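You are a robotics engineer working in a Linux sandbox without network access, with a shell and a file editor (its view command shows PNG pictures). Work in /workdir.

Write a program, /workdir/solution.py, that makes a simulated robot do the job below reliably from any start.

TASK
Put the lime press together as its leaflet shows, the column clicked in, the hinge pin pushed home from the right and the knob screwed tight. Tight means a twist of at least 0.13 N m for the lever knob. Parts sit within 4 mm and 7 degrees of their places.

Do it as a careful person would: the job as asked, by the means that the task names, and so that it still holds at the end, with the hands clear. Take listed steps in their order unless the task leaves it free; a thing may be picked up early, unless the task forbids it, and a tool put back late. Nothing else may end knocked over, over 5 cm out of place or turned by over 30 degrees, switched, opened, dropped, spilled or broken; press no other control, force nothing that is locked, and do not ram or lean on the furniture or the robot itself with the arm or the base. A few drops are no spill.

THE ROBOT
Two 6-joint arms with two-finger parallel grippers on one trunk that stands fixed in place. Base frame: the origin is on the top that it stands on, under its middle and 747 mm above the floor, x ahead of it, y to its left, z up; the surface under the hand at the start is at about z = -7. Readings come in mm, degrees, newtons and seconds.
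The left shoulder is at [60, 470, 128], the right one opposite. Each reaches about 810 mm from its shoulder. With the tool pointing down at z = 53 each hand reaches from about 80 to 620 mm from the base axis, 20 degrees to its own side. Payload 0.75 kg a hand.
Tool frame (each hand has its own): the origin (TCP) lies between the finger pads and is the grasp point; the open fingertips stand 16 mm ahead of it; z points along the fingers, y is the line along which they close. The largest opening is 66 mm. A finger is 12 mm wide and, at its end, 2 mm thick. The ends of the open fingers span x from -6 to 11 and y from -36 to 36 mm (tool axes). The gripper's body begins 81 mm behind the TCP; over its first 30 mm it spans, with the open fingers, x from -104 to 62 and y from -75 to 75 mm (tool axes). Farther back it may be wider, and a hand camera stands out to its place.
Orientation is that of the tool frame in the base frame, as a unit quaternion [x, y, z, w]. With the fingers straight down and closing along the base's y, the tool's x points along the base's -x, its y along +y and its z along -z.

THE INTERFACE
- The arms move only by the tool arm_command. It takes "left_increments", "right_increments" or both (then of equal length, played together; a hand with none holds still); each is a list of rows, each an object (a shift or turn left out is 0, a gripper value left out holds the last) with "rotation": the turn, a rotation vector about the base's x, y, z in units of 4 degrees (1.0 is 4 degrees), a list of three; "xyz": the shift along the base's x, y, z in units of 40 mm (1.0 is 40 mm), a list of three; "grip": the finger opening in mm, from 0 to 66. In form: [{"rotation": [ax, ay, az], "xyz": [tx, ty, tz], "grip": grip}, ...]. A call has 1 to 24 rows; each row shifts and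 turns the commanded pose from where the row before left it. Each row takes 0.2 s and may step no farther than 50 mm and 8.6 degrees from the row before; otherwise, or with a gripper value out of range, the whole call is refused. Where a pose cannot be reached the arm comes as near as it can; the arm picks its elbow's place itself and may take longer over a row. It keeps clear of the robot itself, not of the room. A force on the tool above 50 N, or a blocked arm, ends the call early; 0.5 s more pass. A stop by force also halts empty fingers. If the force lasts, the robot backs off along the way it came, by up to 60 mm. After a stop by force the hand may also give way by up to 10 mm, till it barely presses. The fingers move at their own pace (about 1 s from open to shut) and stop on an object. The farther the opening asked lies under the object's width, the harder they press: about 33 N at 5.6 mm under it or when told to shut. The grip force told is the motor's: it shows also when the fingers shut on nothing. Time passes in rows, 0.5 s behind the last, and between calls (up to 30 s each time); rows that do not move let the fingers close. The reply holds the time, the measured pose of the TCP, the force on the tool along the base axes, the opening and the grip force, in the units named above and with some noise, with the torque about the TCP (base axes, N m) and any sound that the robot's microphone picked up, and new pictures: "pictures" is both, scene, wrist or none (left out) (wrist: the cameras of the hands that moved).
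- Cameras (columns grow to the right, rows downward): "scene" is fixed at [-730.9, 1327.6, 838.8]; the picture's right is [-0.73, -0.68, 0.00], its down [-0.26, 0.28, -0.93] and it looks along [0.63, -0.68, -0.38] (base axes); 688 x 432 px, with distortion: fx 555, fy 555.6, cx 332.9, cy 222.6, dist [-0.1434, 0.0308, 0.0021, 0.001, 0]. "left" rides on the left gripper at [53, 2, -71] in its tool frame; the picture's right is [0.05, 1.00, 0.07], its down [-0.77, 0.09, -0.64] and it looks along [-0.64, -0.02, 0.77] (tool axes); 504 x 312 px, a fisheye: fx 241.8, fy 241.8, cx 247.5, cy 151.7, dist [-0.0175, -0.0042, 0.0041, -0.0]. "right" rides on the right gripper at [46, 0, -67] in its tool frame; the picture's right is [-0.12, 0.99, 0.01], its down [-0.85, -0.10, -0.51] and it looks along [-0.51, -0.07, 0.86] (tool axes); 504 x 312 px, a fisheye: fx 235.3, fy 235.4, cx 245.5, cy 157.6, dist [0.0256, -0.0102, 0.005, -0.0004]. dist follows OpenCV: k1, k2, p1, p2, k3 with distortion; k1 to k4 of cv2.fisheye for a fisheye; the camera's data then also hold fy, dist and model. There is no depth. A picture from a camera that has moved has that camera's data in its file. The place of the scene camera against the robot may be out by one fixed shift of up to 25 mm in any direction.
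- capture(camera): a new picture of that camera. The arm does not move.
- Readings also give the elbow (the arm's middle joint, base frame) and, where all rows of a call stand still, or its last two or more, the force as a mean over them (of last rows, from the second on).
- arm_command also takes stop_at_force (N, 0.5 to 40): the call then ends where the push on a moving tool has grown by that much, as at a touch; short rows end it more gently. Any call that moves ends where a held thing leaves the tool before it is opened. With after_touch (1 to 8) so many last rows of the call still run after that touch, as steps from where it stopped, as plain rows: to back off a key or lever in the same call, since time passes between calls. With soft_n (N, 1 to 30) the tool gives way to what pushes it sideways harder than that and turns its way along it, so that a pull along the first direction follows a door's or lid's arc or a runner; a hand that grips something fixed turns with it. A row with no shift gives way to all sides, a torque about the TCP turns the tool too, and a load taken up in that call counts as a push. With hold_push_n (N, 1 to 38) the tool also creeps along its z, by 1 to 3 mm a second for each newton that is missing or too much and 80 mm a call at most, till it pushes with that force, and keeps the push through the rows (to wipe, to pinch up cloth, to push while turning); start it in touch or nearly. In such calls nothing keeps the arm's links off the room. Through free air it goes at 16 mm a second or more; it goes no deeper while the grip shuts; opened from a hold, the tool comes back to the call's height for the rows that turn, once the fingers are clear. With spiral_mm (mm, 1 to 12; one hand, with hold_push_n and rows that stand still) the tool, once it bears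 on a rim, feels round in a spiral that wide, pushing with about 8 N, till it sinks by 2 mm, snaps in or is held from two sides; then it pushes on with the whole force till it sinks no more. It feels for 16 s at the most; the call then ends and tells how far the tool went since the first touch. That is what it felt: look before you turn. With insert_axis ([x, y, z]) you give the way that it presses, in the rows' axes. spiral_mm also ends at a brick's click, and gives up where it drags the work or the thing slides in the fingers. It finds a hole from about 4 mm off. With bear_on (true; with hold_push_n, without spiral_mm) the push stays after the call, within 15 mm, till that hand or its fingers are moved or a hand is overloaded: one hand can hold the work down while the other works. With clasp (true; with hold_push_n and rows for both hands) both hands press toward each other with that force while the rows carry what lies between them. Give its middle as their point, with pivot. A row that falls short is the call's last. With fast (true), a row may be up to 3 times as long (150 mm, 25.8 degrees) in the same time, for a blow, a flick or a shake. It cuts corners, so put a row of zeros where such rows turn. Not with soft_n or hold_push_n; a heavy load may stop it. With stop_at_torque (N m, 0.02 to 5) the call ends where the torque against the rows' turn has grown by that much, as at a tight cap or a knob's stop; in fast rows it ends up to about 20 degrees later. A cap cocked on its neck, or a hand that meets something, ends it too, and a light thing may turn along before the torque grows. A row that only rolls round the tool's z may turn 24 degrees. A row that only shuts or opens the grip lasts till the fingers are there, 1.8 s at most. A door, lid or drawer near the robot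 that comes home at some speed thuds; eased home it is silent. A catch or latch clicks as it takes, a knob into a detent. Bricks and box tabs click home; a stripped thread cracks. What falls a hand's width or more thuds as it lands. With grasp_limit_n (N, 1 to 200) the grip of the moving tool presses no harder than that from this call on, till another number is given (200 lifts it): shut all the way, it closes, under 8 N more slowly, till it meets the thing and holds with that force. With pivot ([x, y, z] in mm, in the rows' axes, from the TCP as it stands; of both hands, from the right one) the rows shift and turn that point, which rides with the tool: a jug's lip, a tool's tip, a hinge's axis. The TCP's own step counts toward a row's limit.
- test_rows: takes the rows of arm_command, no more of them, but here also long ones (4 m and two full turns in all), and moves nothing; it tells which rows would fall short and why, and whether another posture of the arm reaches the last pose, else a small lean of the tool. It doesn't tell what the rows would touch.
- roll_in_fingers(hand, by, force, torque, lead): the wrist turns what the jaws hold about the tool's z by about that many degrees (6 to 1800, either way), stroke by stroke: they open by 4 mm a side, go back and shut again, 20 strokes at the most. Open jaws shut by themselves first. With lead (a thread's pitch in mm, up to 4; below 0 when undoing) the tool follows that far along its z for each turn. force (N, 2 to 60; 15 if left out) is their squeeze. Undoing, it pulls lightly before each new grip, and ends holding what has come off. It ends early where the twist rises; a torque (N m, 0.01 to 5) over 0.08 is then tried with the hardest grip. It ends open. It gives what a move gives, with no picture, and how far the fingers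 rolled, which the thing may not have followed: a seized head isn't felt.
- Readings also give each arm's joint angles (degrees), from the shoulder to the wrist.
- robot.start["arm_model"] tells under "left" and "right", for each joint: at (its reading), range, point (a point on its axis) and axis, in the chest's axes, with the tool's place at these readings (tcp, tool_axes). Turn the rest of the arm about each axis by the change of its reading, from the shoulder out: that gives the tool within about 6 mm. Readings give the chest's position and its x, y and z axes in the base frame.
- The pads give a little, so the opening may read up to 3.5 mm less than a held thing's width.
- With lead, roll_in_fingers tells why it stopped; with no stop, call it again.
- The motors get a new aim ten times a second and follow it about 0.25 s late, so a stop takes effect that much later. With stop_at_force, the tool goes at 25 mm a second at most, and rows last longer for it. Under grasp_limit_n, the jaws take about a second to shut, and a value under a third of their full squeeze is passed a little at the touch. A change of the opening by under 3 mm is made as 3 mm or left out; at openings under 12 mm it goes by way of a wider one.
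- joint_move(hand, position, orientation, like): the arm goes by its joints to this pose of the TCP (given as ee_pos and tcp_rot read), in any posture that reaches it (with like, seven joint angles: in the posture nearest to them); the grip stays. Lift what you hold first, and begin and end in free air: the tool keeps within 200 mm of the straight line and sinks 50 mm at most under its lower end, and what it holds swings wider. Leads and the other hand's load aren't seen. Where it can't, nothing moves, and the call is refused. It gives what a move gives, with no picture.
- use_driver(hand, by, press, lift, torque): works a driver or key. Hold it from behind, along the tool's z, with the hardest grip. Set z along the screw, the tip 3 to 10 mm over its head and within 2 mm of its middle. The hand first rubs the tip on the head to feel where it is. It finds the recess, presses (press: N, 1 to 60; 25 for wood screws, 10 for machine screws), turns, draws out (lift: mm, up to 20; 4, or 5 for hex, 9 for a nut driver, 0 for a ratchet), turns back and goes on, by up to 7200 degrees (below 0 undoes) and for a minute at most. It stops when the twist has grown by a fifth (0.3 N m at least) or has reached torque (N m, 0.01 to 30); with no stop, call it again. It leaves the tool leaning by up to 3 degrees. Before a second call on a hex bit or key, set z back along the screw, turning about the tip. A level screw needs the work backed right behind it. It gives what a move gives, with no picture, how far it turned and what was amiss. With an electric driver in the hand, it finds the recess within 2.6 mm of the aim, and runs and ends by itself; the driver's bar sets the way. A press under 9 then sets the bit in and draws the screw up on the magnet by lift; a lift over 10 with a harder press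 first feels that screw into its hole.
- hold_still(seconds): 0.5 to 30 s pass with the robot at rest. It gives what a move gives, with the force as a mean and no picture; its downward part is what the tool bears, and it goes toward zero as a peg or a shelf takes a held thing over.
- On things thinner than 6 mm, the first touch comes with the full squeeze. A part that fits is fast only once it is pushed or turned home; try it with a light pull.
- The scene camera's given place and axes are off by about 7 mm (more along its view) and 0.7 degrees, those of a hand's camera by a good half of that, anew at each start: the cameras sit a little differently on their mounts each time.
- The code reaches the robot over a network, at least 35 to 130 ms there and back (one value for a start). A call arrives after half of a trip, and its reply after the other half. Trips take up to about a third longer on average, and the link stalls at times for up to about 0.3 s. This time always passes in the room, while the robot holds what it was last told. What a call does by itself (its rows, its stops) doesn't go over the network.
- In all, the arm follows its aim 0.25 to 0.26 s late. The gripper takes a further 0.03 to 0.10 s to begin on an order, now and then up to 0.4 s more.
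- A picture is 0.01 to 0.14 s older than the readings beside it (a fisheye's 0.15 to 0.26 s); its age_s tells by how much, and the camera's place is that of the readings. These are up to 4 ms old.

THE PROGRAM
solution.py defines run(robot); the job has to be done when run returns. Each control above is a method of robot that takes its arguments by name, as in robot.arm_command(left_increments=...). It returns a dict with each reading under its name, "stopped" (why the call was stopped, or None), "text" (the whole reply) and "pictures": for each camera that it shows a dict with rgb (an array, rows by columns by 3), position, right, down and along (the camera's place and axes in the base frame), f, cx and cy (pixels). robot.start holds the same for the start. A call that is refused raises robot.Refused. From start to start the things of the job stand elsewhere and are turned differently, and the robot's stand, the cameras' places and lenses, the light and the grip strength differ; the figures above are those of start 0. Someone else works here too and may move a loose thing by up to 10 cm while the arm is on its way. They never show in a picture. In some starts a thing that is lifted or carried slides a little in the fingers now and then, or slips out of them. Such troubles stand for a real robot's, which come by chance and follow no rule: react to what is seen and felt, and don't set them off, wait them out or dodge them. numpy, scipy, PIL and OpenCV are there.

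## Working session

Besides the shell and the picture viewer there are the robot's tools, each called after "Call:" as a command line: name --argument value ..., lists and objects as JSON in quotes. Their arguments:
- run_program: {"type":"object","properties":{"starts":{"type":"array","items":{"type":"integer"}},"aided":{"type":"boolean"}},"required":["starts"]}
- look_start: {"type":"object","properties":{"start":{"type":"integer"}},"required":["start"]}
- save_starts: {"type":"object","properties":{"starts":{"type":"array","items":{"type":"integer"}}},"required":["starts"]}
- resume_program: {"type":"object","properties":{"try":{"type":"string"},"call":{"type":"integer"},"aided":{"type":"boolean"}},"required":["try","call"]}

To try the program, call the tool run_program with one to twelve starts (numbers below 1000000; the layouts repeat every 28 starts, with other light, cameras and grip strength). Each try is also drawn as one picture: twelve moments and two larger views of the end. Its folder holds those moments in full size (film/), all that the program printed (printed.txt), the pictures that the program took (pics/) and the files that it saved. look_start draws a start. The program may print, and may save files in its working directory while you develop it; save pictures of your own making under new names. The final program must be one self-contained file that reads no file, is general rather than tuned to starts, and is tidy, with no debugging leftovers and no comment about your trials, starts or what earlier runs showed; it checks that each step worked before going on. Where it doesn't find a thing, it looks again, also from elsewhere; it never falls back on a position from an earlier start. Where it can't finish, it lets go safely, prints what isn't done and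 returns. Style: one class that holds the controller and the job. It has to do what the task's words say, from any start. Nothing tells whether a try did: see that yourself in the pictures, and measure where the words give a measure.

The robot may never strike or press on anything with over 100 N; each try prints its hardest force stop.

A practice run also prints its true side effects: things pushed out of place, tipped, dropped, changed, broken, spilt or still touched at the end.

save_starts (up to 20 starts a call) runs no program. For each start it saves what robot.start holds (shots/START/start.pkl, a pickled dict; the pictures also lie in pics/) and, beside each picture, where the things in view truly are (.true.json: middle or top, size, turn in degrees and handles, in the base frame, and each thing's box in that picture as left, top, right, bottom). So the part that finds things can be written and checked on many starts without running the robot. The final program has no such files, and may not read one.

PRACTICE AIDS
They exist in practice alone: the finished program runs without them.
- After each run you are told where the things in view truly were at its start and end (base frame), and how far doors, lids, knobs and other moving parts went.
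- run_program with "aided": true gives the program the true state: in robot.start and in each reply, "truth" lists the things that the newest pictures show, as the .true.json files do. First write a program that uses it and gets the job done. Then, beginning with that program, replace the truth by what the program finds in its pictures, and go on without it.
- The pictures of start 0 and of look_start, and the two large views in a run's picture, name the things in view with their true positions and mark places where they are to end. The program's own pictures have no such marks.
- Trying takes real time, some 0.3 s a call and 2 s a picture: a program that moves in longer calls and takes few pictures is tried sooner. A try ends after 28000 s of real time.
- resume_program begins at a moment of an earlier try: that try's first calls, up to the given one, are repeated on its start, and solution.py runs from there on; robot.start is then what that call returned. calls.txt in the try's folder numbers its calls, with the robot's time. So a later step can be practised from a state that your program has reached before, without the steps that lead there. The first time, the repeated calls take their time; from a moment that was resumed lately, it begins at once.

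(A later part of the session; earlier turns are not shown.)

View /tmp/a.png

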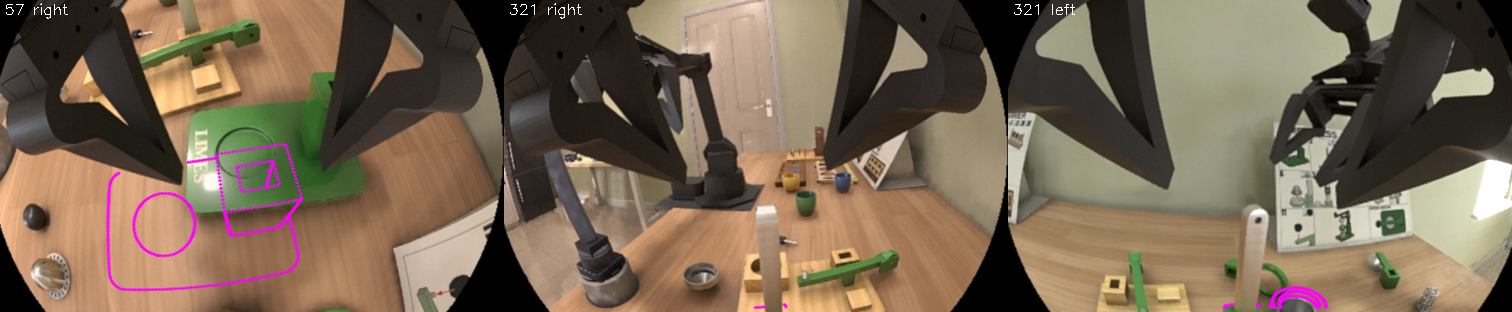

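```bash
cd /workdir && wc -l src/*.py && cat src/a_geometry.py src/b_solids.py src/c_parts.py
```

```text
   200 src/a_geometry.py
   136 src/b_solids.py
   192 src/c_parts.py
   125 src/d_fit.py
   138 src/e_calibrate.py
   127 src/f_search.py
   150 src/g_paths.py
    74 src/h_grips.py
   190 src/m_control.py
   130 src/n_seeing.py
   137 src/o_planning.py
   442 src/p_handling.py
   141 src/q_job.py
  2182 total
"""Puts the lime press together with two arms and their hand cameras.

The arms first calibrate themselves from a survey of the table.  Parts are found and measured by
fitting the edges of their shapes to the pictures, also while they are held.  Lengths are in mm and
angles in degrees; a pose is a 4 x 4 matrix.
"""
import functools
import itertools
import math
from types import SimpleNamespace as Record

import cv2
import numpy as np
from scipy import ndimage, sparse
from scipy.sparse.csgraph import dijkstra
from scipy.spatial import ConvexHull, KDTree
from scipy.spatial.transform import Rotation

# ---------------------------------------------------------------- poses


def shift(x=0.0, y=0.0, z=0.0):
    pose = np.eye(4)
    pose[:3, 3] = x, y, z
    return pose


def turn(axis, angle):
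    i, j = {"x": (1, 2), "y": (2, 0), "z": (0, 1)}[axis]
    pose = np.eye(4)
    pose[i, i] = pose[j, j] = np.cos(np.radians(angle))
    pose[j, i] = np.sin(np.radians(angle))
    pose[i, j] = -pose[j, i]
    return pose


def pose_of(position, axes):
    pose = shift(*position)
    pose[:3, :3] = axes
    return pose


def from_six(six):
    """The pose with this shift and this rotation vector."""
    return pose_of(six[:3], cv2.Rodrigues(np.radians(six[3:]))[0])


def to_six(pose):
    return np.r_[pose[:3, 3], Rotation.from_matrix(pose[:3, :3]).as_rotvec(degrees=True)]


def inverse(pose):
    return pose_of(-pose[:3, 3] @ pose[:3, :3], pose[:3, :3].T)


def apply(pose, points):
    return np.asarray(points) @ pose[:3, :3].T + pose[:3, 3]


def step_between(a, b):
    """Shift and rotation vector, along the world's axes, that lead from pose a to pose b."""
    return np.r_[b[:3, 3] - a[:3, 3], to_six(b @ inverse(a))[3:]]


def stepped(pose, six):
    return pose_of(pose[:3, 3] + six[:3], from_six(six)[:3, :3] @ pose[:3, :3])


def norm(vectors):
    return np.sqrt(np.sum(np.square(vectors), axis=-1))


def unit(vectors):
    return vectors / (norm(vectors)[..., None] + 1e-12)


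def dot(a, b):
    return np.sum(a * b, axis=-1)


def wrap(angle):
    return (angle + 180) % 360 - 180


def heading(vector):
    return np.degrees(np.arctan2(vector[1], vector[0]))


def angle_between(a, b):
    return np.degrees(np.arccos(np.clip(dot(unit(a), unit(b)), -1, 1)))


# ---------------------------------------------------------------- arms

HANDS = ("left", "right")
OTHER = {"left": "right", "right": "left"}
SHOULDER = {"left": np.array([60.0, 470, 128]), "right": np.array([60.0, -470, 128])}
JOINT_SIGN = {"left": np.array([-1, 1, 1, -1, 1, -1]), "right": np.ones(6)}
JOINT_LOW = np.array([-175.0, -104, 2, -175, -105, -175])
JOINT_HIGH = np.array([175.0, 70, 178, 175, 126, 175])
UPPER_ARM = (59.6, 0.0, 300.0)
FOREARM = 300.0
HAND_LENGTH = 199.7
UP = np.array([0.0, 0, 1])
DOWN = turn("y", 180)


def link_poses(hand, q):
    """The frames behind each of the six joints; the last is the tool's."""
    waist = shift(*SHOULDER[hand]) @ turn("z", q[0])
    upper = waist @ turn("y", q[1])
    elbow = upper @ shift(*UPPER_ARM) @ turn("y", q[2])
    forearm = elbow @ shift(z=FOREARM) @ turn("z", q[3])
    wrist = forearm @ turn("y", q[4])
    return waist, upper, elbow, forearm, wrist, wrist @ turn("z", q[5]) @ shift(z=HAND_LENGTH)


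def forward(hand, q):
    return link_poses(hand, q)[-1]


def jacobian(hand, q):
    """Shift and turn of the tool for one degree of each joint."""
    links = link_poses(hand, q)
    axes = np.array([link[:3, k] for link, k in zip(links, (2, 1, 1, 2, 1, 2))])
    levers = np.array([links[-1][:3, 3] - link[:3, 3] for link in links])
    return np.vstack([np.radians(np.cross(axes, levers).T), axes.T])


def joints_for(hand, tool, margin=0.0):
    """Joint angles with the elbow up and the wrist bent down, or None out of reach."""
    x, y, z = (tool[:3, 3] - tool[:3, 2] * HAND_LENGTH - SHOULDER[hand]).tolist()
    reach, upper = math.hypot(x, y, z), math.hypot(*UPPER_ARM)
    if not 100 < reach < upper + FOREARM - 1 - max(margin, 0):
        return None
    crank, waist = math.atan2(UPPER_ARM[0], UPPER_ARM[2]), math.atan2(y, x)
    lift = math.acos((upper ** 2 + reach ** 2 - FOREARM ** 2) / (2 * upper * reach))
    shoulder = math.atan2(math.hypot(x, y), z) - lift - crank
    elbow = crank + math.acos((reach ** 2 - upper ** 2 - FOREARM ** 2) / (2 * upper * FOREARM))
    a, b, c, d = math.cos(waist), math.sin(waist), math.cos(shoulder + elbow), math.sin(shoulder + elbow)
    rest = np.dot([(a * c, b * c, -d), (-b, a, 0), (a * d, b * d, c)], tool[:3, :3]).tolist()
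    q = np.degrees((waist, shoulder, elbow, math.atan2(rest[1][2], rest[0][2]),
                    math.atan2(math.hypot(*rest[2][:2]), rest[2][2]), math.atan2(rest[2][1], -rest[2][0])))
    return q if min(np.minimum(q - JOINT_LOW, JOINT_HIGH - q).tolist()) > margin else None


def read_tool(reply, hand):
    return pose_of(reply[hand + "_ee_pos"], Rotation.from_quat(reply[hand + "_tcp_rot"]).as_matrix())


def read_joints(reply, hand):
    """The joint readings, made finer with the help of the tool's reading."""
    q = np.delete(reply[hand + "_joint angles"], 2) * JOINT_SIGN[hand]
    weight = np.repeat([10.0, 20.0], 3)
    miss = step_between(forward(hand, q), read_tool(reply, hand))
    system = np.vstack([jacobian(hand, q) * weight[:, None], 25 * np.eye(6)])
    return q + np.linalg.lstsq(system, np.r_[miss * weight, np.zeros(6)], rcond=None)[0]


# ---------------------------------------------------------------- fisheye cameras


def distortion(lens, angle):
    square, k = angle * angle, lens.dist
    return 1 + square * (k[0] + square * (k[1] + square * (k[2] + square * k[3])))


def pixels(lens, points):
    """Where points, given in the camera's frame, show in the picture."""
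    radius = norm(points[..., :2]) + 1e-9
    angle = np.minimum(np.arctan2(radius, points[..., 2]), 1.5)
    return points[..., :2] * (angle * distortion(lens, angle) / radius)[..., None] * lens.focal + lens.centre


def rays(lens, spots):
    flat = (np.asarray(spots, float) - lens.centre) / lens.focal
    angle = radius = norm(flat) + 1e-9
    for _ in range(6):
        angle = radius / distortion(lens, angle)
    return np.concatenate([flat * (np.sin(angle) / radius)[..., None], np.cos(angle)[..., None]], axis=-1)


def project(view, points):
    return pixels(view.lens, apply(inverse(view.pose), points))


def sample(image, spots, how=cv2.INTER_LINEAR):
    spots = spots.astype(np.float32)
    return cv2.remap(image, spots[..., 0], spots[..., 1], how, borderMode=cv2.BORDER_REPLICATE)


def lens_of(picture):
    return Record(focal=np.array([picture["f"], picture["fy"]]), centre=np.array([picture["cx"], picture["cy"]]),
                  dist=np.array(picture["dist"]))


def camera_pose(picture):
    axes = np.array([picture["right"], picture["down"], picture["along"]]).T
    return pose_of(picture["position"], Rotation.from_matrix(axes).as_matrix())


# ---------------------------------------------------------------- solids and their edges

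# How a face differs from its surroundings in red, green, blue and greenness.
PLAIN, GREEN, BRIGHT = (0, 0, 0, 0), (0, 0, 0, 1), (0.1, 0.45, 0.8, 0.35)
BLACK, DARK, WOOD = (-0.65, -0.6, -0.45, 0), (-0.58, -0.58, -0.58, 0), (0.3, 0.7, -0.3, 0.55)
# Points along a solid's edges, with the normals and tones of the faces on their two sides.
MARK = np.dtype([("point", float, 3), ("along", float, 3), ("normals", float, (2, 3)), ("tones", float, (2, 4)),
                 ("length", float), ("bevel", float), ("trust", float)])


def loft(rings, bevel=0.0, trust=1.0, tone=PLAIN):
    """A solid through anticlockwise rings of points that go up on its outside.

    Bevel and trust may be given for each ring, the tone for each band between two rings.
    """
    a = np.array(rings, float)
    b = np.roll(a, -1, axis=1)
    normal = unit(np.cross(b[1:] - a[:-1], a[1:] - b[:-1]))
    faces = np.concatenate([np.stack(corners, axis=2).reshape(-1, 3, 3)
                            for corners in ((a[:-1], b[:-1], b[1:]), (a[:-1], b[1:], a[1:]))])
    faces = faces[norm(np.cross(faces[:, 1] - faces[:, 0], faces[:, 2] - faces[:, 0])) > 1e-6]
    tone = np.broadcast_to(tone, (len(a) - 1, 4))
    bevel, trust = np.broadcast_to(bevel, len(a)), np.broadcast_to(trust, len(a))
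    closed, marks = np.allclose(a[0], a[-1]), []
    for i, j in np.ndindex(normal.shape[:2]):
        edges = [(a[i + 1, j], (normal[i, j - 1], normal[i, j]), tone[[i, i]], max(trust[i:i + 2]))]
        if i or closed:
            edges.append((b[i, j], (normal[i, j], normal[i - 1, j]), tone[[i, i - 1]], trust[i]))
        for end, normals, tones, worth in edges:
            span = end - a[i, j]
            length = norm(span)
            if worth and length > 1e-6 and normals[0] @ normals[1] < 0.9999:
                count = int(np.ceil(length / 2.2))
                marks += [(a[i, j] + span * (k + 0.5) / count, span / length, normals, tones, length / count,
                           bevel[i], worth) for k in range(count)]
    return Record(faces=faces, marks=np.array(marks, MARK))


def outline(x0, x1, y0, y1, z, radius=(0, 0, 0, 0)):
    """A rectangle with these corner radii."""
    points = []
    for k, (x, y, r) in enumerate(zip((x1, x0, x0, x1), (y1, y1, y0, y0), radius)):
        cx, cy = x - r * (1 if k in (0, 3) else -1), y - r * (1 if k < 2 else -1)
        for angle in np.radians(90 * k + np.linspace(0, 90, 7 if r else 1)):
            points.append((cx + r * np.cos(angle), cy + r * np.sin(angle), z))
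    return np.array(points)


def capped(rings, **style):
    return loft([0 * rings[0] + rings[0].mean(axis=0), *rings, 0 * rings[0] + rings[-1].mean(axis=0)], **style)


def block(x0, x1, y0, y1, z0, z1, **style):
    return capped([outline(x0, x1, y0, y1, z) for z in (z0, z1)], **style)


def sleeve(outer, inner, z0, z1):
    """A green rectangular tube, given by its outer and inner half sizes."""
    rings = [outline(-x, x, -y, y, z) for (x, y), z in
             ((outer, z0), (outer, z1), (inner, z1), (inner, z0), (outer, z0))]
    return loft(rings, bevel=(1.2, 1.2, 0, 0, 1.2), trust=(1, 1, 1.5, 0, 1), tone=(GREEN, GREEN, DARK, GREEN))


def pierced(rim, z1, hole, floor=None, bevel=0.0, tone=PLAIN, hole_trust=1.0):
    """A plate from the outline rim up to z1 with a round hole (x, y, radius), which may have a floor."""
    middle, ahead = np.array(hole[:2]), np.roll(rim, -1, axis=0)
    steps = np.maximum(1, np.round(angle_between(rim[:, :2] - middle, ahead[:, :2] - middle) / 10))
    z0 = rim[0, 2]
    rim = np.concatenate([np.linspace(a[:2], b[:2], int(n), endpoint=False) for a, b, n in zip(rim, ahead, steps)])
    bore = middle + hole[2] * unit(rim - middle)
    rings = [(rim, z0, bevel, 1), (rim, z1, bevel, 1), (bore, z1, 0, hole_trust)]
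    if floor is None:
        rings += [(bore, z0, 0, hole_trust), rings[0]]
    else:
        rings = [(0 * bore + middle, z0, 0, 0), *rings, (bore, floor, 0, 0), (0 * bore + middle, floor, 0, 0)]
    return loft([np.c_[flat, np.full(len(flat), z)] for flat, z, _, _ in rings], [ring[2] for ring in rings],
                [ring[3] for ring in rings], tone)


def lathe(profile, sides=32, **style):
    """A solid of revolution through (radius, z) pairs."""
    angle = np.linspace(0, 2 * np.pi, sides, endpoint=False)
    return loft([np.c_[r * np.cos(angle), r * np.sin(angle), np.full(sides, z)] for r, z in profile], **style)


def moved(pose, solid):
    marks = solid.marks.copy()
    marks["point"] = apply(pose, marks["point"])
    for field in ("along", "normals"):
        marks[field] = marks[field] @ pose[:3, :3].T
    return Record(faces=apply(pose, solid.faces), marks=marks)


def shape_of(solids, scale=1.0):
    marks = np.concatenate([solid.marks for solid in solids])
    marks["point"] *= scale
    faces = np.concatenate([solid.faces for solid in solids]) * scale
    low, high = faces.min(axis=(0, 1)), faces.max(axis=(0, 1))
    return Record(faces=faces, marks=marks, low=low, high=high, middle=(low + high) / 2,
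                  radius=norm(high - low) / 2)


def hidden(faces, eye, points):
    """Which points lie behind the faces, seen from the eye."""
    a, b, c = (faces - eye).transpose(1, 0, 2)
    volume = dot(np.cross(a, b), c)
    front = volume < -1e-6
    a, b, c, sight = a[front], b[front], c[front], (points - eye).astype(np.float32)
    u, v, w = (sight @ (np.cross(p, q) / volume[front, None]).T.astype(np.float32)
               for p, q in ((b, c), (c, a), (a, b)))
    return ((u >= 0) & (v >= 0) & (w >= 0) & (u + v + w > 1.002)).any(axis=1)


def contours(shape, eye):
    """The outlines and creases that show from the eye: points, normals, weights and the tones inside them."""
    marks = shape.marks
    facing = dot(marks["normals"], (eye - marks["point"])[:, None]) > 0
    fold = dot(marks["normals"][:, 0], marks["normals"][:, 1])
    keep = np.flatnonzero((facing[:, 0] != facing[:, 1]) | ((fold < 0.75) & facing[:, 0]))
    lifted = marks["point"][keep] + 0.25 * unit(marks["normals"][keep].sum(axis=1))
    keep = keep[~hidden(shape.faces, eye, lifted)]
    marks, facing, fold = marks[keep], facing[keep], fold[keep, None]
    sight, out = unit(eye - marks["point"]), unit(marks["normals"].sum(axis=1))
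    rim = facing[:, :1] != facing[:, 1:]
    across = np.cross(marks["along"], sight)
    normal = unit(np.where(fold < 0.75, across, out - sight * dot(out, sight)[:, None]))
    normal *= np.where(rim & (dot(normal, out)[:, None] < 0), -1, 1)
    rounding = np.where(rim, normal, out) - out / np.sqrt(np.maximum(0.5 + fold / 2, 0.1))
    weight = marks["length"] * np.abs(dot(across, normal)) * marks["trust"] * np.where(rim[:, 0], 1.0, 0.5)
    front = np.where(facing[:, :1], marks["tones"][:, 0], marks["tones"][:, 1])
    back = marks["tones"].sum(axis=1) - front
    tone = np.where((back == DARK).all(axis=1)[:, None], -back, np.where(rim, front, front - back))
    tone = np.where((front == DARK).all(axis=1)[:, None], np.where(rim, front, front - back), tone)
    return marks["point"] + marks["bevel"][:, None] * rounding, normal, weight, unit(tone), keep



# ---------------------------------------------------------------- the parts of the press

# Each part's frame has z = 0 where the part stands.  The press's x points to its front, its y to the pin's head.
BOWL_X, TOWER_TOP, COLUMN_LENGTH, HOLE_Z, STUD_X, PIN_RADIUS, CHEEK_Y = 75.0, 85.7, 166.0, 156.0, 146.0, 8.8, 11.4
PLATE_TOP, RACK_TOP, HINGE_Z, PIN_HEAD = 14.3, 10.0, 24.0, 13.7
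COLUMN_IN_RACK, FUNNEL_IN_RACK = np.array([-70.6, -40.6, RACK_TOP]), np.array([61.6, -37.4, 14.0])
SEATS = {"column": shift(z=55.7), "cup": shift(BOWL_X, 0, 11.7), "holder": shift(z=TOWER_TOP),
         "funnel": shift(BOWL_X, 0, 69.5), "cone": shift(BOWL_X, 0, 97.5), "spring": shift(z=111.7),
         "head": shift(z=155.7), "lever": shift(z=187.7),
         "pin": shift(0, CHEEK_Y, 211.7 - PIN_RADIUS) @ turn("z", -90), "knob": shift(STUD_X, 0, 224.7)}
# What guides each part into its seat, and how far from the seat the two begin to overlap.
GUIDES = {"column": ("base", 30), "cup": ("base", 3), "holder": ("column", 136), "funnel": ("holder", 26),
          "cone": ("funnel", 10), "spring": ("column", 110), "head": ("column", 66), "lever": ("column", 22.4),
          "pin": ("lever", 32), "knob": ("lever", 12)}
# How deep in its guide a part may still catch on a ledge, and whether it fits closely along and across the press.
LEDGES = {"column": (1, 1, 1), "holder": (7, 1, 1), "spring": (7, 0, 0), "head": (7, 1, 1), "lever": (1, 0, 1),
          "cone": (1, 0, 0), "knob": (0, 0, 0)}
# How far from its seat the fingers leave a part at the latest.
SHORT = {"holder": 4.0, "pin": 9.0}
# The point of a part that goes in first, where that is not its origin.
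NOSES = {"lever": (0, 0, 11.6), "pin": (32, 0, PIN_RADIUS)}
TONES = {"base": GREEN, "holder": GREEN, "head": GREEN, "lever": GREEN, "pin": BLACK, "knob": BLACK}
ROUND = ("cup", "funnel", "cone", "spring", "knob")


@functools.cache
def solids():
    green, upright = {"bevel": 1.2, "tone": GREEN}, turn("x", 90)
    lying = shift(z=PIN_RADIUS) @ turn("y", 90)
    roof = np.array([(-13, 33), (14, 33), (14, 37), (0, 41.5), (-13, 37)])
    return {
        "base": [pierced(outline(-29.6, 129.7, -54.8, 54.8, 2, [14] * 4), PLATE_TOP, (BOWL_X, 0, 27.4), 11.7,
                         hole_trust=0.3, **green),
                 sleeve((20.45, 17.5), (10.25, 7.4), PLATE_TOP, TOWER_TOP)],
        "column": [moved(upright, pierced(outline(-10, 10, 0, COLUMN_LENGTH, -7, (9.9, 9.9, 0, 0)), 7,
                                          (0, HOLE_Z, 3.25)))],
        "cup": [lathe([(0, 0), (25.5, 0), (25.5, 49.5), (23.7, 49.5), (23.7, 1.5), (0, 1.5)],
                      tone=(PLAIN, PLAIN, BRIGHT, DARK, PLAIN), trust=(0, 0.7, 1, 1.5, 0, 0))],
        "holder": [sleeve((17.6, 14.75), (10.4, 7.55), 0, 26), block(16.6, 44, -8.9, 8.9, 0, 10, **green),
                   moved(shift(BOWL_X), lathe([(33.9, 0), (33.9, 9.8), (24.85, 9.8), (24.85, 0), (33.9, 0)],
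                                              **green))],
        "funnel": [lathe([(2.6, 0), (4.7, 0), (4.7, 5.5), (24, 19.5), (24, 26), (29.4, 26), (29.4, 37.8),
                          (27.5, 37.8), (27.5, 28), (22, 28), (22, 20.4), (2.6, 7), (2.6, 0)],
                         tone=[PLAIN] * 6 + [BRIGHT, DARK, BRIGHT, DARK, BRIGHT, DARK])],
        "cone": [lathe([(0, 0), (26.5, 0), (26.5, 1.2), (18.6, 1.2), (18.6, 10), (17.5, 17), (15.5, 23), (11.8, 28),
                        (6, 32), (0, 34.6)], tone=[BRIGHT, PLAIN, BRIGHT] + [PLAIN] * 6,
                       trust=(1, 1, 1, 0, *[0.7] * 6))],
        "spring": [lathe([(15.4, 0), (15.4, 44), (13.3, 44), (13.3, 0), (15.4, 0)], bevel=1,
                         tone=(BRIGHT, BRIGHT, PLAIN, PLAIN), trust=(1, 1, 0.3, 0, 1))],
        "head": [sleeve((17.6, 14.75), (10.4, 7.55), 0, 32), block(16.6, 84, -9, 9, 24.3, 32, **green),
                 moved(shift(BOWL_X), lathe([(0, 0), (27.7, 0), (27.5, 5), (26.5, 10), (24.5, 15), (21, 19), (15, 22),
                                             (9, 24.5), (0, 25)], trust=0.6))],
        "lever": [block(67.5, 84, -7.1, 7.1, 0, 25, **green), block(14, 158, -7.4, 7.4, 25, 37, **green),
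                  *(moved(upright, pierced(outline(-12.2, 24, 11.6, 37, y, [4] * 4), y + 3.8, (0, 24, 3.3),
                                           tone=GREEN)) for y in (-CHEEK_Y, CHEEK_Y - 3.8)),
                  moved(upright, capped([np.c_[roof, np.full(5, y)] for y in (-7.6, 7.6)], tone=GREEN)),
                  moved(shift(STUD_X), lathe([(0, 37), (3.5, 37), (3.5, 48.6), (0, 48.6)], 16))],
        "pin": [moved(lying, lathe([(0, -13.7), (PIN_RADIUS, -13.7), (PIN_RADIUS, 0), (0, 0)], 24, tone=BLACK)),
                moved(lying, lathe([(0, 0), (2.9, 0), (2.9, 28), (1.6, 32), (0, 32)], 16))],
        "knob": [lathe([(0, 0), (9.4, 0), (12.3, 4), (14.9, 9), (15.6, 14), (15.6, 19), (13.9, 24), (11, 26.8),
                        (6, 29), (0, 29.5)], tone=BLACK)],
        "rack": [block(-104.6, 104.6, -74.7, 74.7, 0, RACK_TOP, tone=(PLAIN, PLAIN, WOOD)),
                 pierced(outline(27.8, 95.4, -71.3, -3.4, RACK_TOP), 40, (61.6, -37.4, 25.4)),
                 block(-91.6, -50.1, -58.6, -22.7, RACK_TOP, 39.5), block(-97, -56, 27.3, 62.6, RACK_TOP, 20),
                 block(-19, -1, -30, -22, RACK_TOP, 19)],
        "leaflet": [moved(turn("y", -54), block(0, 330, -212, 212, -2, 0, tone=BRIGHT))],
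    }


# ---------------------------------------------------------------- the robot's own shape

# Pieces are given by two rectangles (x0, x1, y0, y1, z); a finger's y counts from its pad.
FINGER = (((-22.7, 20, 5.6, 27.6, -42), (-2.3, 7.5, 0, 1.8, 16)),
          ((-27, 29, 6, 34, -62), (-23, 27, 5.6, 30, -42)), ((-18, 20, 4, 34, -78), (-20, 22, 4, 34, -62)))


def piece(lower, upper):
    return np.array([outline(*lower), outline(*upper)])


def finger_pieces(opening):
    pieces = [piece(*ends) + (0, opening / 2, 0) for ends in FINGER]
    return [side for corners in pieces for side in (corners, corners[:, ::-1] * (1, -1, 1))]


def fingertips(opening):
    """The edges of the fingers that stand out against the room for the hand's own camera."""
    root = [(19.1, 27.6, -42), (-22.7, 27.6, -42), (-22.7, 5.65, -42), (23, 5.65, -42)]
    tip = [(7.7, 1.8, 16), (-2.3, 1.8, 16), (-2.3, 0.05, 16), (7.3, 0.05, 16)]
    corners = np.array([0.8 * np.array(root) + 0.2 * np.array(tip), tip]) + (0, opening / 2, 0)
    return shape_of([capped(list(side), tone=BLACK, trust=(0, 0, 1, 1))
                     for side in (corners, corners[:, ::-1] * (1, -1, 1))])


def clear_of_fingers(lens, mount, opening, size):
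    """The mask of the pixels that show the room."""
    spots = np.dstack(np.meshgrid(np.arange(size[1]), np.arange(size[0])))
    clear = (norm(spots - lens.centre) < 0.505 * size[1]).astype(np.uint8)
    clear[[0, -1]] = clear[:, [0, -1]] = 0
    for lower, upper in finger_pieces(opening):
        rings = pixels(lens, apply(inverse(mount), np.linspace(lower, upper, 6)))
        for pair in zip(rings, rings[1:]):
            cv2.fillConvexPoly(clear, cv2.convexHull(np.concatenate(pair).round().astype(np.int32)), 0)
    return cv2.erode(clear, cv2.getStructuringElement(cv2.MORPH_ELLIPSE, (7, 7)))


def box(x0, x1, y0, y1, z0, z1):
    return piece((x0, x1, y0, y1, z0), (x0, x1, y0, y1, z1))


def cells_of(pieces):
    """Convex pieces with their bounding planes."""
    corners = np.array(pieces, float)
    lower, upper = corners[:, 0], corners[:, 1]
    sides = unit(np.cross(np.roll(upper, -1, axis=1) - lower, upper - np.roll(lower, -1, axis=1)))
    normals = np.concatenate([sides, np.broadcast_to([UP, -UP], (len(corners), 2, 3))], axis=1)
    corners = corners.reshape(-1, 8, 3)
    return Record(corners=corners, planes=np.dstack([normals, -(normals @ corners.transpose(0, 2, 1)).max(axis=2)]))


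@functools.cache
def arm_cells(opening):
    """The fingers, the rail, the camera, the bracket, the wrist and the two links, each in its link's frame."""
    hand = [*finger_pieces(opening), box(-28, 28, -75, 75, -106, -72), box(28, 66, -18, 18, -92, -62),
            box(-117, -28, -25, 25, -145, -88), box(-32, 32, -45, 45, -222, -106)]
    upper_arm = piece((-25, 25, -45, 45, 0), (-25, 85, -45, 45, 325))
    cells = cells_of([*hand, box(-25, 25, -40, 40, -FOREARM, 0), upper_arm])
    cells.links = [5] * len(hand) + [3, 1]
    return cells


def cloud_of(faces, spacing):
    """Points all over the faces, about that far apart."""
    points = []
    for corners in faces:
        a, b, c = np.roll(corners, -np.argmin(norm(corners - np.roll(corners, -1, axis=0))), axis=0)
        edge = np.linspace(a, b, int(2 + 1.5 * norm(b - a) / spacing))
        points.append(np.linspace(edge, c, int(2 + 1.5 * norm(c - a) / spacing)).reshape(-1, 3))
    points = np.concatenate([faces.reshape(-1, 3), *points])
    return points[np.unique(np.floor(points / spacing) @ (1e8, 1e4, 1), return_index=True)[1]]


@functools.lru_cache(maxsize=32)
def part_shape(name, scale):
    shape = shape_of(solids()[name], scale)
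    bounds = [scale * np.c_[solid.faces.min(axis=(0, 1)), solid.faces.max(axis=(0, 1))] for solid in solids()[name]]
    shape.cells, shape.core = cells_of([box(*bound.ravel()) for bound in bounds]), bounds[0].mean(axis=1)
    shape.cloud = cloud_of(shape.faces, 14 if name == "leaflet" else 5.5)
    return shape


def in_press(name, scale):
    return pose_of(scale * SEATS[name][:3, 3], SEATS[name][:3, :3]) if name in SEATS else np.eye(4)


@functools.lru_cache(maxsize=2)
def press_shape(names, scale):
    return shape_of([moved(in_press(name, scale), part_shape(name, scale)) for name in names])


def symmetries(name, scale, step=15):
    """The turns that leave a part as it is."""
    if name == "pin":
        axis = shift(z=scale * PIN_RADIUS)
        return [axis @ turn("x", angle) @ inverse(axis) for angle in range(0, 360, step)]
    turns = [turn("z", angle) for angle in range(0, 360, step if name in ROUND else 180 if name == "column" else 360)]
    if name == "spring":
        turns += [shift(z=part_shape(name, scale).high[2]) @ DOWN @ spin for spin in turns]
    return turns


@functools.cache
def resting_poses(name, scale):
    """The ways in which a part can lie with its core over the origin, the upright one first."""
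    shape = part_shape(name, scale)
    volumes = np.linalg.det(shape.faces)
    corners = shape.faces.reshape(-1, 3) - volumes @ shape.faces.sum(axis=1) / (4 * volumes.sum())
    hull, downs = ConvexHull(corners), [-UP]
    turns = np.array(symmetries(name, scale))[:, :3, :3]
    for k in np.argsort(-hull.equations[:, 3]):
        down = hull.equations[k, :3]
        bears = np.linalg.lstsq(corners[hull.simplices[k]].T, down, rcond=None)[0].min() > -1e-6
        low = hull.equations[k, 3] > -32 * scale
        if bears and low and angle_between((turns @ down)[:, None], np.array(downs)).min() > 30:
            downs.append(down)
    rests = []
    for down in downs:
        tipped = pose_of((0, 0, 0), Rotation.align_vectors([-UP], [down])[0].as_matrix())
        rests.append(shift(*-apply(tipped, shape.core)[:2], -apply(tipped, shape.faces)[..., 2].min()) @ tipped)
    return [shift(*-shape.core[:2]), *rests[1:]]
```

```bash
cd /workdir && cat src/m_control.py src/q_job.py
```

```text
# ---------------------------------------------------------------- the controller and the job

OPEN = 66.0
# The share of a shape's edges that has to be borne out from afar, from close by, and to leave no doubt.
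SURE, CLEAR, PLAINLY = 0.35, 0.4, 0.6
LIFT = 40.0
TIGHT = 0.13
# The cost of putting a part down once more; it is high for those that tip easily.
DETOUR = {**dict.fromkeys(SEATS, 4.0), "column": 30.0, "funnel": 12.0, "lever": 10.0, "pin": 6.0}
# By how much a fit may shift and turn a thing.
IN_HAND, AT_REST, IN_SEAT = (1.5, 0.25, 1.5, 0.2, 3, 0.2), (3, 3, 1, 1, 1, 3), (1, 1, 1.5, 1, 1, 1)
ON_TABLE, IN_PLAY = (3, 3, 1, 0.1, 0.1, 1.5), (1.5, 1.5, 1, 0.4, 0.4, 0.5)
PECKS = ((0, 0), (0, 0), (0.8, 0), (-0.8, 0), (0, 1), (0, -1), (1.2, 1.2), (-1.2, -1.2))
JOINT_PLAY = np.array([0.12, 0.75, 0.3, 0.15, 0.25, 0.15])
# In N m for a degree.
JOINT_STIFFNESS = np.array([0.8, 5, 4.2, 0.9, 0.75, 0.18])
JOINT_SAG = np.array([0, 0.5, 0, 0, 0.4, 0])
PARKED = {"left": np.array([-15.0, -35, 100, 0, 90, 0]), "right": np.array([10.0, -35, 100, 0, 90, 0])}
SURVEY = {
    "left": [(-10, 15, 55, 0, 115, 65), (-70, 15, 75, 45, 75, 105), (-70, -5, 95, 40, 65, 110),
             (-80, -15, 95, 25, 110, 25), (-70, 0, 85, -15, 90, -95), (-25, 5, 75, -30, 100, -75),
             (-15, -25, 110, -50, 85, -115)],
    "right": [(60, 5, 70, 5, 115, 25), (35, 15, 75, 50, 55, 100), (5, -25, 110, 35, 105, 75),
              (70, -45, 115, 15, 100, 90), (45, -35, 115, -10, 115, 20), (0, -20, 95, -10, 110, -105),
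              (40, -15, 105, -20, 60, -120), (70, 5, 70, -25, 85, -120)]}


class PressBuilder:
    """Drives the robot through the job.  A step that can't go on raises RuntimeError."""

    def __init__(self, robot):
        self.robot, self.reply, self.sounds = robot, robot.start, ""
        self.aim = {hand: read_joints(self.reply, hand) for hand in HANDS}
        self.slack = {hand: np.zeros(6) for hand in HANDS}
        self.lead = {hand: np.zeros(6) for hand in HANDS}
        self.mount = {hand: inverse(read_tool(self.reply, hand)) @ camera_pose(self.reply["pictures"][hand])
                      for hand in HANDS}
        self.errors = np.zeros(24)
        self.table, self.scale = 190.0, 1.0
        self.things, self.clutter, self.done = {}, np.zeros((0, 3)), ["base"]
        self.failed_grips = []

    # ------------------------------------------------------------ readings

    def joints(self, hand):
        return read_joints(self.reply, hand) + self.errors[ERROR_SLOT[hand]][:6]

    def tool(self, hand):
        return forward(hand, self.joints(hand))

    def opening(self, hand):
        return self.reply[hand + "_opening"]

    def load(self, hand):
        return next((body for body in self.things.values() if body.hand == hand), None)

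    def obstacles(self, hand=None, without=()):
        """Points on everything in the way; with a hand, its load is left out and the other arm is included."""
        clouds = [apply(body.pose, body.shape.cloud) for name, body in self.things.items()
                  if name not in without and (hand is None or body.hand != hand)]
        if hand:
            clouds.append(arm_cloud(OTHER[hand], self.joints(OTHER[hand])))
        return np.ascontiguousarray(np.concatenate([fixture_cloud(), self.clutter, *clouds]).T)

    # ------------------------------------------------------------ moving

    def take_reply(self, reply):
        self.reply = reply
        self.sounds += str(reply.get("heard") or "")
        for name, body in self.things.items():
            if body.hand:
                body.pose = self.tool(body.hand) @ body.grip
                if self.opening(body.hand) < 0.85 * body.pinch.width - 4:
                    self.aim[body.hand], body.hand = read_joints(reply, body.hand), None
                    raise RuntimeError(f"the {name} has slipped out of the fingers")

    def command(self, hand, aims, grip=None, others=None, **options):
        """Aims the arm at these postures, one in each row, and the other arm at the others.

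        Returns why it stopped early, or None.
        """
        paths = {hand: aims, OTHER[hand]: others} if others else {hand: aims}
        for first in range(0, len(aims), 24):
            rows = {arm + "_increments": self.rows(arm, path[first:first + 24]) for arm, path in paths.items()}
            if grip is not None and not first:
                rows[hand + "_increments"][0]["grip"] = float(np.clip(grip, 0, OPEN))
            self.take_reply(self.robot.arm_command(**rows, **options))
            if self.reply["stopped"]:
                self.aim.update({arm: read_joints(self.reply, arm) for arm in paths})
                return self.reply["stopped"]
        return None

    def rows(self, hand, aims):
        """Takes the aim through these postures, and returns the rows that do so."""
        rows = []
        for aim in aims:
            step = step_between(forward(hand, self.aim[hand]), forward(hand, aim))
            rows.append({"xyz": (step[:3] / 40).tolist(), "rotation": (step[3:] / 4).tolist()})
            self.slack[hand] = np.clip(self.slack[hand] + aim - self.aim[hand], -JOINT_PLAY, JOINT_PLAY)
            self.aim[hand] = aim
        return rows

    def travel(self, hand, goal, grip=None):
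        """Takes the arm to a posture on a path that keeps clear of everything."""
        if goal is None:
            raise RuntimeError(f"the {hand} arm can't reach its place")
        if joint_distance(self.joints(hand), goal) < 15 and grip is None:
            return
        cloud, load = self.obstacles(hand), self.load(hand)
        opening = max(self.opening(hand), grip or 0)

        def room(q):
            own = arm_room(hand, q, opening, cloud, self.table)
            return min(own, part_room(load.shape, forward(hand, q) @ load.grip, cloud, self.table)) if load else own

        start = self.joints(hand)
        route = find_route(hand, start, goal, room, 26) or find_route(hand, start, goal, room, 14)
        if not route:
            raise RuntimeError(f"the {hand} arm has no free path")
        aims = [q - self.errors[ERROR_SLOT[hand]][:6] - JOINT_SAG for q in route]
        aims[0] = self.aim[hand] = np.clip(self.aim[hand], aims[0] - JOINT_PLAY - 0.6, aims[0] + JOINT_PLAY + 0.6)
        stopped = self.command(hand, paced(hand, aims, 36 if load else 47) + aims[-1:], grip)
        if stopped:
            raise RuntimeError(f"the {hand} arm was stopped: {stopped}")
        self.note_lead(hand)

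    def nudge(self, hand, tool, pace=10.0, **options):
        """Shifts the aim by as much as the tool lies off this pose, taking up the play of the joints."""
        posture = joints_for(hand, tool)
        if posture is None:
            raise RuntimeError(f"the {hand} arm can't reach its place")
        change = posture - self.joints(hand)
        take_up = (np.sign(change) * JOINT_PLAY - self.slack[hand]) * np.minimum(np.abs(change) / 0.15, 0.8)
        start = self.aim[hand] + take_up
        return self.command(hand, paced(hand, [start, start + change], pace), **options)

    def glide(self, hand, goal):
        """Moves the tool straight to near the goal."""
        here = self.tool(hand)
        step = step_between(here, goal)
        for share in np.linspace(0, 1, int(2 + norm(step[:3]) / 50))[1:]:
            if self.nudge(hand, stepped(here, share * step), 14):
                raise RuntimeError(f"the {hand} arm was stopped: {self.reply['stopped']}")

    def advance(self, hand, goal, way, point=None, step=3.0, patience=6.0, force=15.0, steer=1.0):
        """Feeds the tool along the way to the goal, and steers the point that it carries onto its line.

        Gives up when the aim has run ahead by the patience, in mm, at the force, or when something snaps home.
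        Returns how far short of the goal it ended.
        """
        offset = np.eye(4) if point is None else shift(*apply(inverse(self.tool(hand)), point))
        lag, self.sounds = 0.0, ""
        while True:
            here = self.tool(hand) @ offset
            miss = step_between(here, goal @ offset)
            left = miss[:3] @ way
            if left < 1 or lag > patience or (lag and -way @ self.reply[hand + "_force"] > force) or self.snapped():
                return left
            ahead, aside = min(step, 0.7 * left + 0.4), miss[:3] - left * way
            wish = np.r_[ahead * way + steer * aside * np.clip(norm(aside), 0.5, 0.9), steer * 0.6 * miss[3:]]
            if self.nudge(hand, stepped(here, wish) @ inverse(offset)):
                return left
            went = ((self.tool(hand) @ offset)[:3, 3] - here[:3, 3]) @ way
            lag = max(lag + ahead - 1.6 * max(went, 0), 0.0)

    def feel_round(self, hand, way):
        """Lets the tool seek a hole in a spiral."""
        if not self.command(hand, [self.aim[hand]] * 2, hold_push_n=3, spiral_mm=3, insert_axis=way.tolist()):
            self.aim[hand] = read_joints(self.reply, hand) + self.lead[hand]

    def snapped(self):
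        return "snap" in self.sounds or "click" in self.sounds

    def relax(self, hand):
        """Takes the aim back to where the arm is, so that it no longer presses on anything."""
        self.command(hand, paced(hand, [self.aim[hand], read_joints(self.reply, hand) + self.lead[hand]], 12))
        self.slack[hand] = np.zeros(6)

    def note_lead(self, hand):
        """Notes how far the aim leads the arm while that touches nothing."""
        self.lead[hand] = self.aim[hand] - self.slack[hand] - read_joints(self.reply, hand)

    def wait(self, seconds):
        self.take_reply(self.robot.hold_still(seconds=seconds))

    def set_grip(self, hand, opening, **options):
        self.command(hand, [self.aim[hand]] * 3, opening, **options)


    # ------------------------------------------------------------ the job

    def shift_part(self, name, move):
        if not move:
            raise RuntimeError(f"no hand can move the {name}")
        self.take(name, move)
        self.put_down(name, move.goal)

    def fetch(self, name):
        """Takes a part with a grip that suits its seat, if need be after standing it elsewhere."""
        base = self.things["base"].pose
        limit = self.fitting_cost(name, base, None) + DETOUR[name] + 1
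        for _ in range(3):
            cloud = self.obstacles(without=[name])
            move = self.best_move(name, self.ways(name, self.things[name].pose, cloud), self.seat(name), cloud, True)
            aside = None if move and (move.cost < limit or self.threaded(name)) else self.move_aside(name, base)
            if move and not (aside and aside.cost + aside.onward + DETOUR[name] < move.cost):
                self.take(name, move)
                self.things[name].spin = move.spin
                return move
            self.shift_part(name, aside)
        raise RuntimeError(f"no grip brings the {name} to its seat")

    def explore(self):
        """Finds all the parts, with another survey from other places while one is missing."""
        for swing in (0, 6, -6):
            views = self.survey(swing)
            self.calibrate_on(views)
            self.find_surroundings(views)
            self.find_small_parts(views, [name for name in SEATS if name not in self.things])
            missing = [name for name in ("base", *SEATS) if name not in self.things]
            if not missing:
                return
        raise RuntimeError("can't find the " + ", the ".join(missing))

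    def persist(self, name, step, *arguments):
        """Does a step with a part.  After a mishap it takes stock and tries again."""
        for attempts_left in range(5, -1, -1):
            try:
                return step(*arguments)
            except RuntimeError as trouble:
                if not attempts_left:
                    raise
                print(f"Trying again, as {trouble}.")
                self.take_stock(name)

    def take_stock(self, name):
        """Gets the hands clear, and finds out where the press and this part are."""
        if self.things[name].hand:
            if name == "base":
                self.let_go(self.things[name].hand)
            else:
                self.set_down(name)
        for hand in HANDS:
            self.travel(hand, raised(hand, self.joints(hand), 60))
            self.travel(hand, PARKED[hand], OPEN)
        middle = apply(self.things["base"].pose, press_shape(tuple(self.done), self.scale).middle)
        views = [self.view_from(self.watch_post(hand, middle, sight, distances=(120, 170, 230)))
                 for hand, sight in zip(HANDS, (135, 45))]
        if not self.confirm(views, "press", ON_TABLE):
            self.find_again("base")
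            self.adopt("press", self.things["base"].pose)
        if name != "base":
            body, way = self.things[name], self.way_in(name)
            before = body.pose
            guesses = [shift(*-out * way) @ self.seat(name) for out in np.arange(0, self.depth(name), 10)]
            if not self.confirm(views, name, (3, 3, 3, 3, 3, 3), guesses) or self.off_seat(name)[1] > 10:
                body.pose = before
                self.find_again(name)

    def set_down(self, name):
        """Draws a held part off the press and stands it on the table."""
        if self.off_seat(name)[1] < 15:
            self.withdraw(name, self.depth(name) + 22, 6)
        other = OTHER[self.things[name].hand]
        self.travel(other, PARKED[other])
        move = self.move_aside(name, self.things["base"].pose)
        if not move:
            raise RuntimeError(f"there is no place for the {name}")
        self.put_down(name, move.goal)

    def place_base(self):
        """Slides the base to where both arms can work on it, after clearing its way."""
        site = self.site_for_press()
        for name in site.blocking:
            self.persist(name, lambda part: self.shift_part(part, self.move_aside(part, site.path[-1], site.path)), name)
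        self.slide_base(site.path)

    def fit_part(self, name):
        body = self.things[name]
        if not (name == "pin" and self.threaded(name)):
            self.fetch(name)
        hand = body.hand
        if not self.threaded(name):
            self.line_up(name)
            if name in LEDGES:
                self.enter(name)
        if name == "pin":
            if hand:
                self.start_pin()
                self.drive_pin()
                self.let_go(hand)
            self.pinch_pin()
        elif name == "knob":
            self.feed(name, 0, 1.5, 3.5)
            self.screw_knob(hand)
            self.let_go(hand)
        else:
            self.lower(name)
            if name == "column":
                self.click_column()
            self.let_go(hand)
            if name != "column":
                self.inspect(name, hand)
        self.done.append(name)
        self.adopt("press", self.things["base"].pose)

    def build(self):
        try:
            self.explore()
            self.persist("base", self.place_base)
            for name in SEATS:
                self.persist(name, self.fit_part, name)
            print("The lime press is put together.")
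        except (RuntimeError, self.robot.Refused) as trouble:
            print(f"Giving up, as {trouble}.  Not fitted:", ", ".join(name for name in SEATS if name not in self.done))
        self.clear_hands()

    def clear_hands(self):
        for hand in HANDS:
            try:
                for name in [name for name, body in self.things.items() if body.hand == hand]:
                    self.set_down(name)
                self.travel(hand, PARKED[hand])
            except (RuntimeError, self.robot.Refused) as trouble:
                print(f"The {hand} hand isn't clear, as {trouble}.")


def run(robot):
    PressBuilder(robot).build()
```

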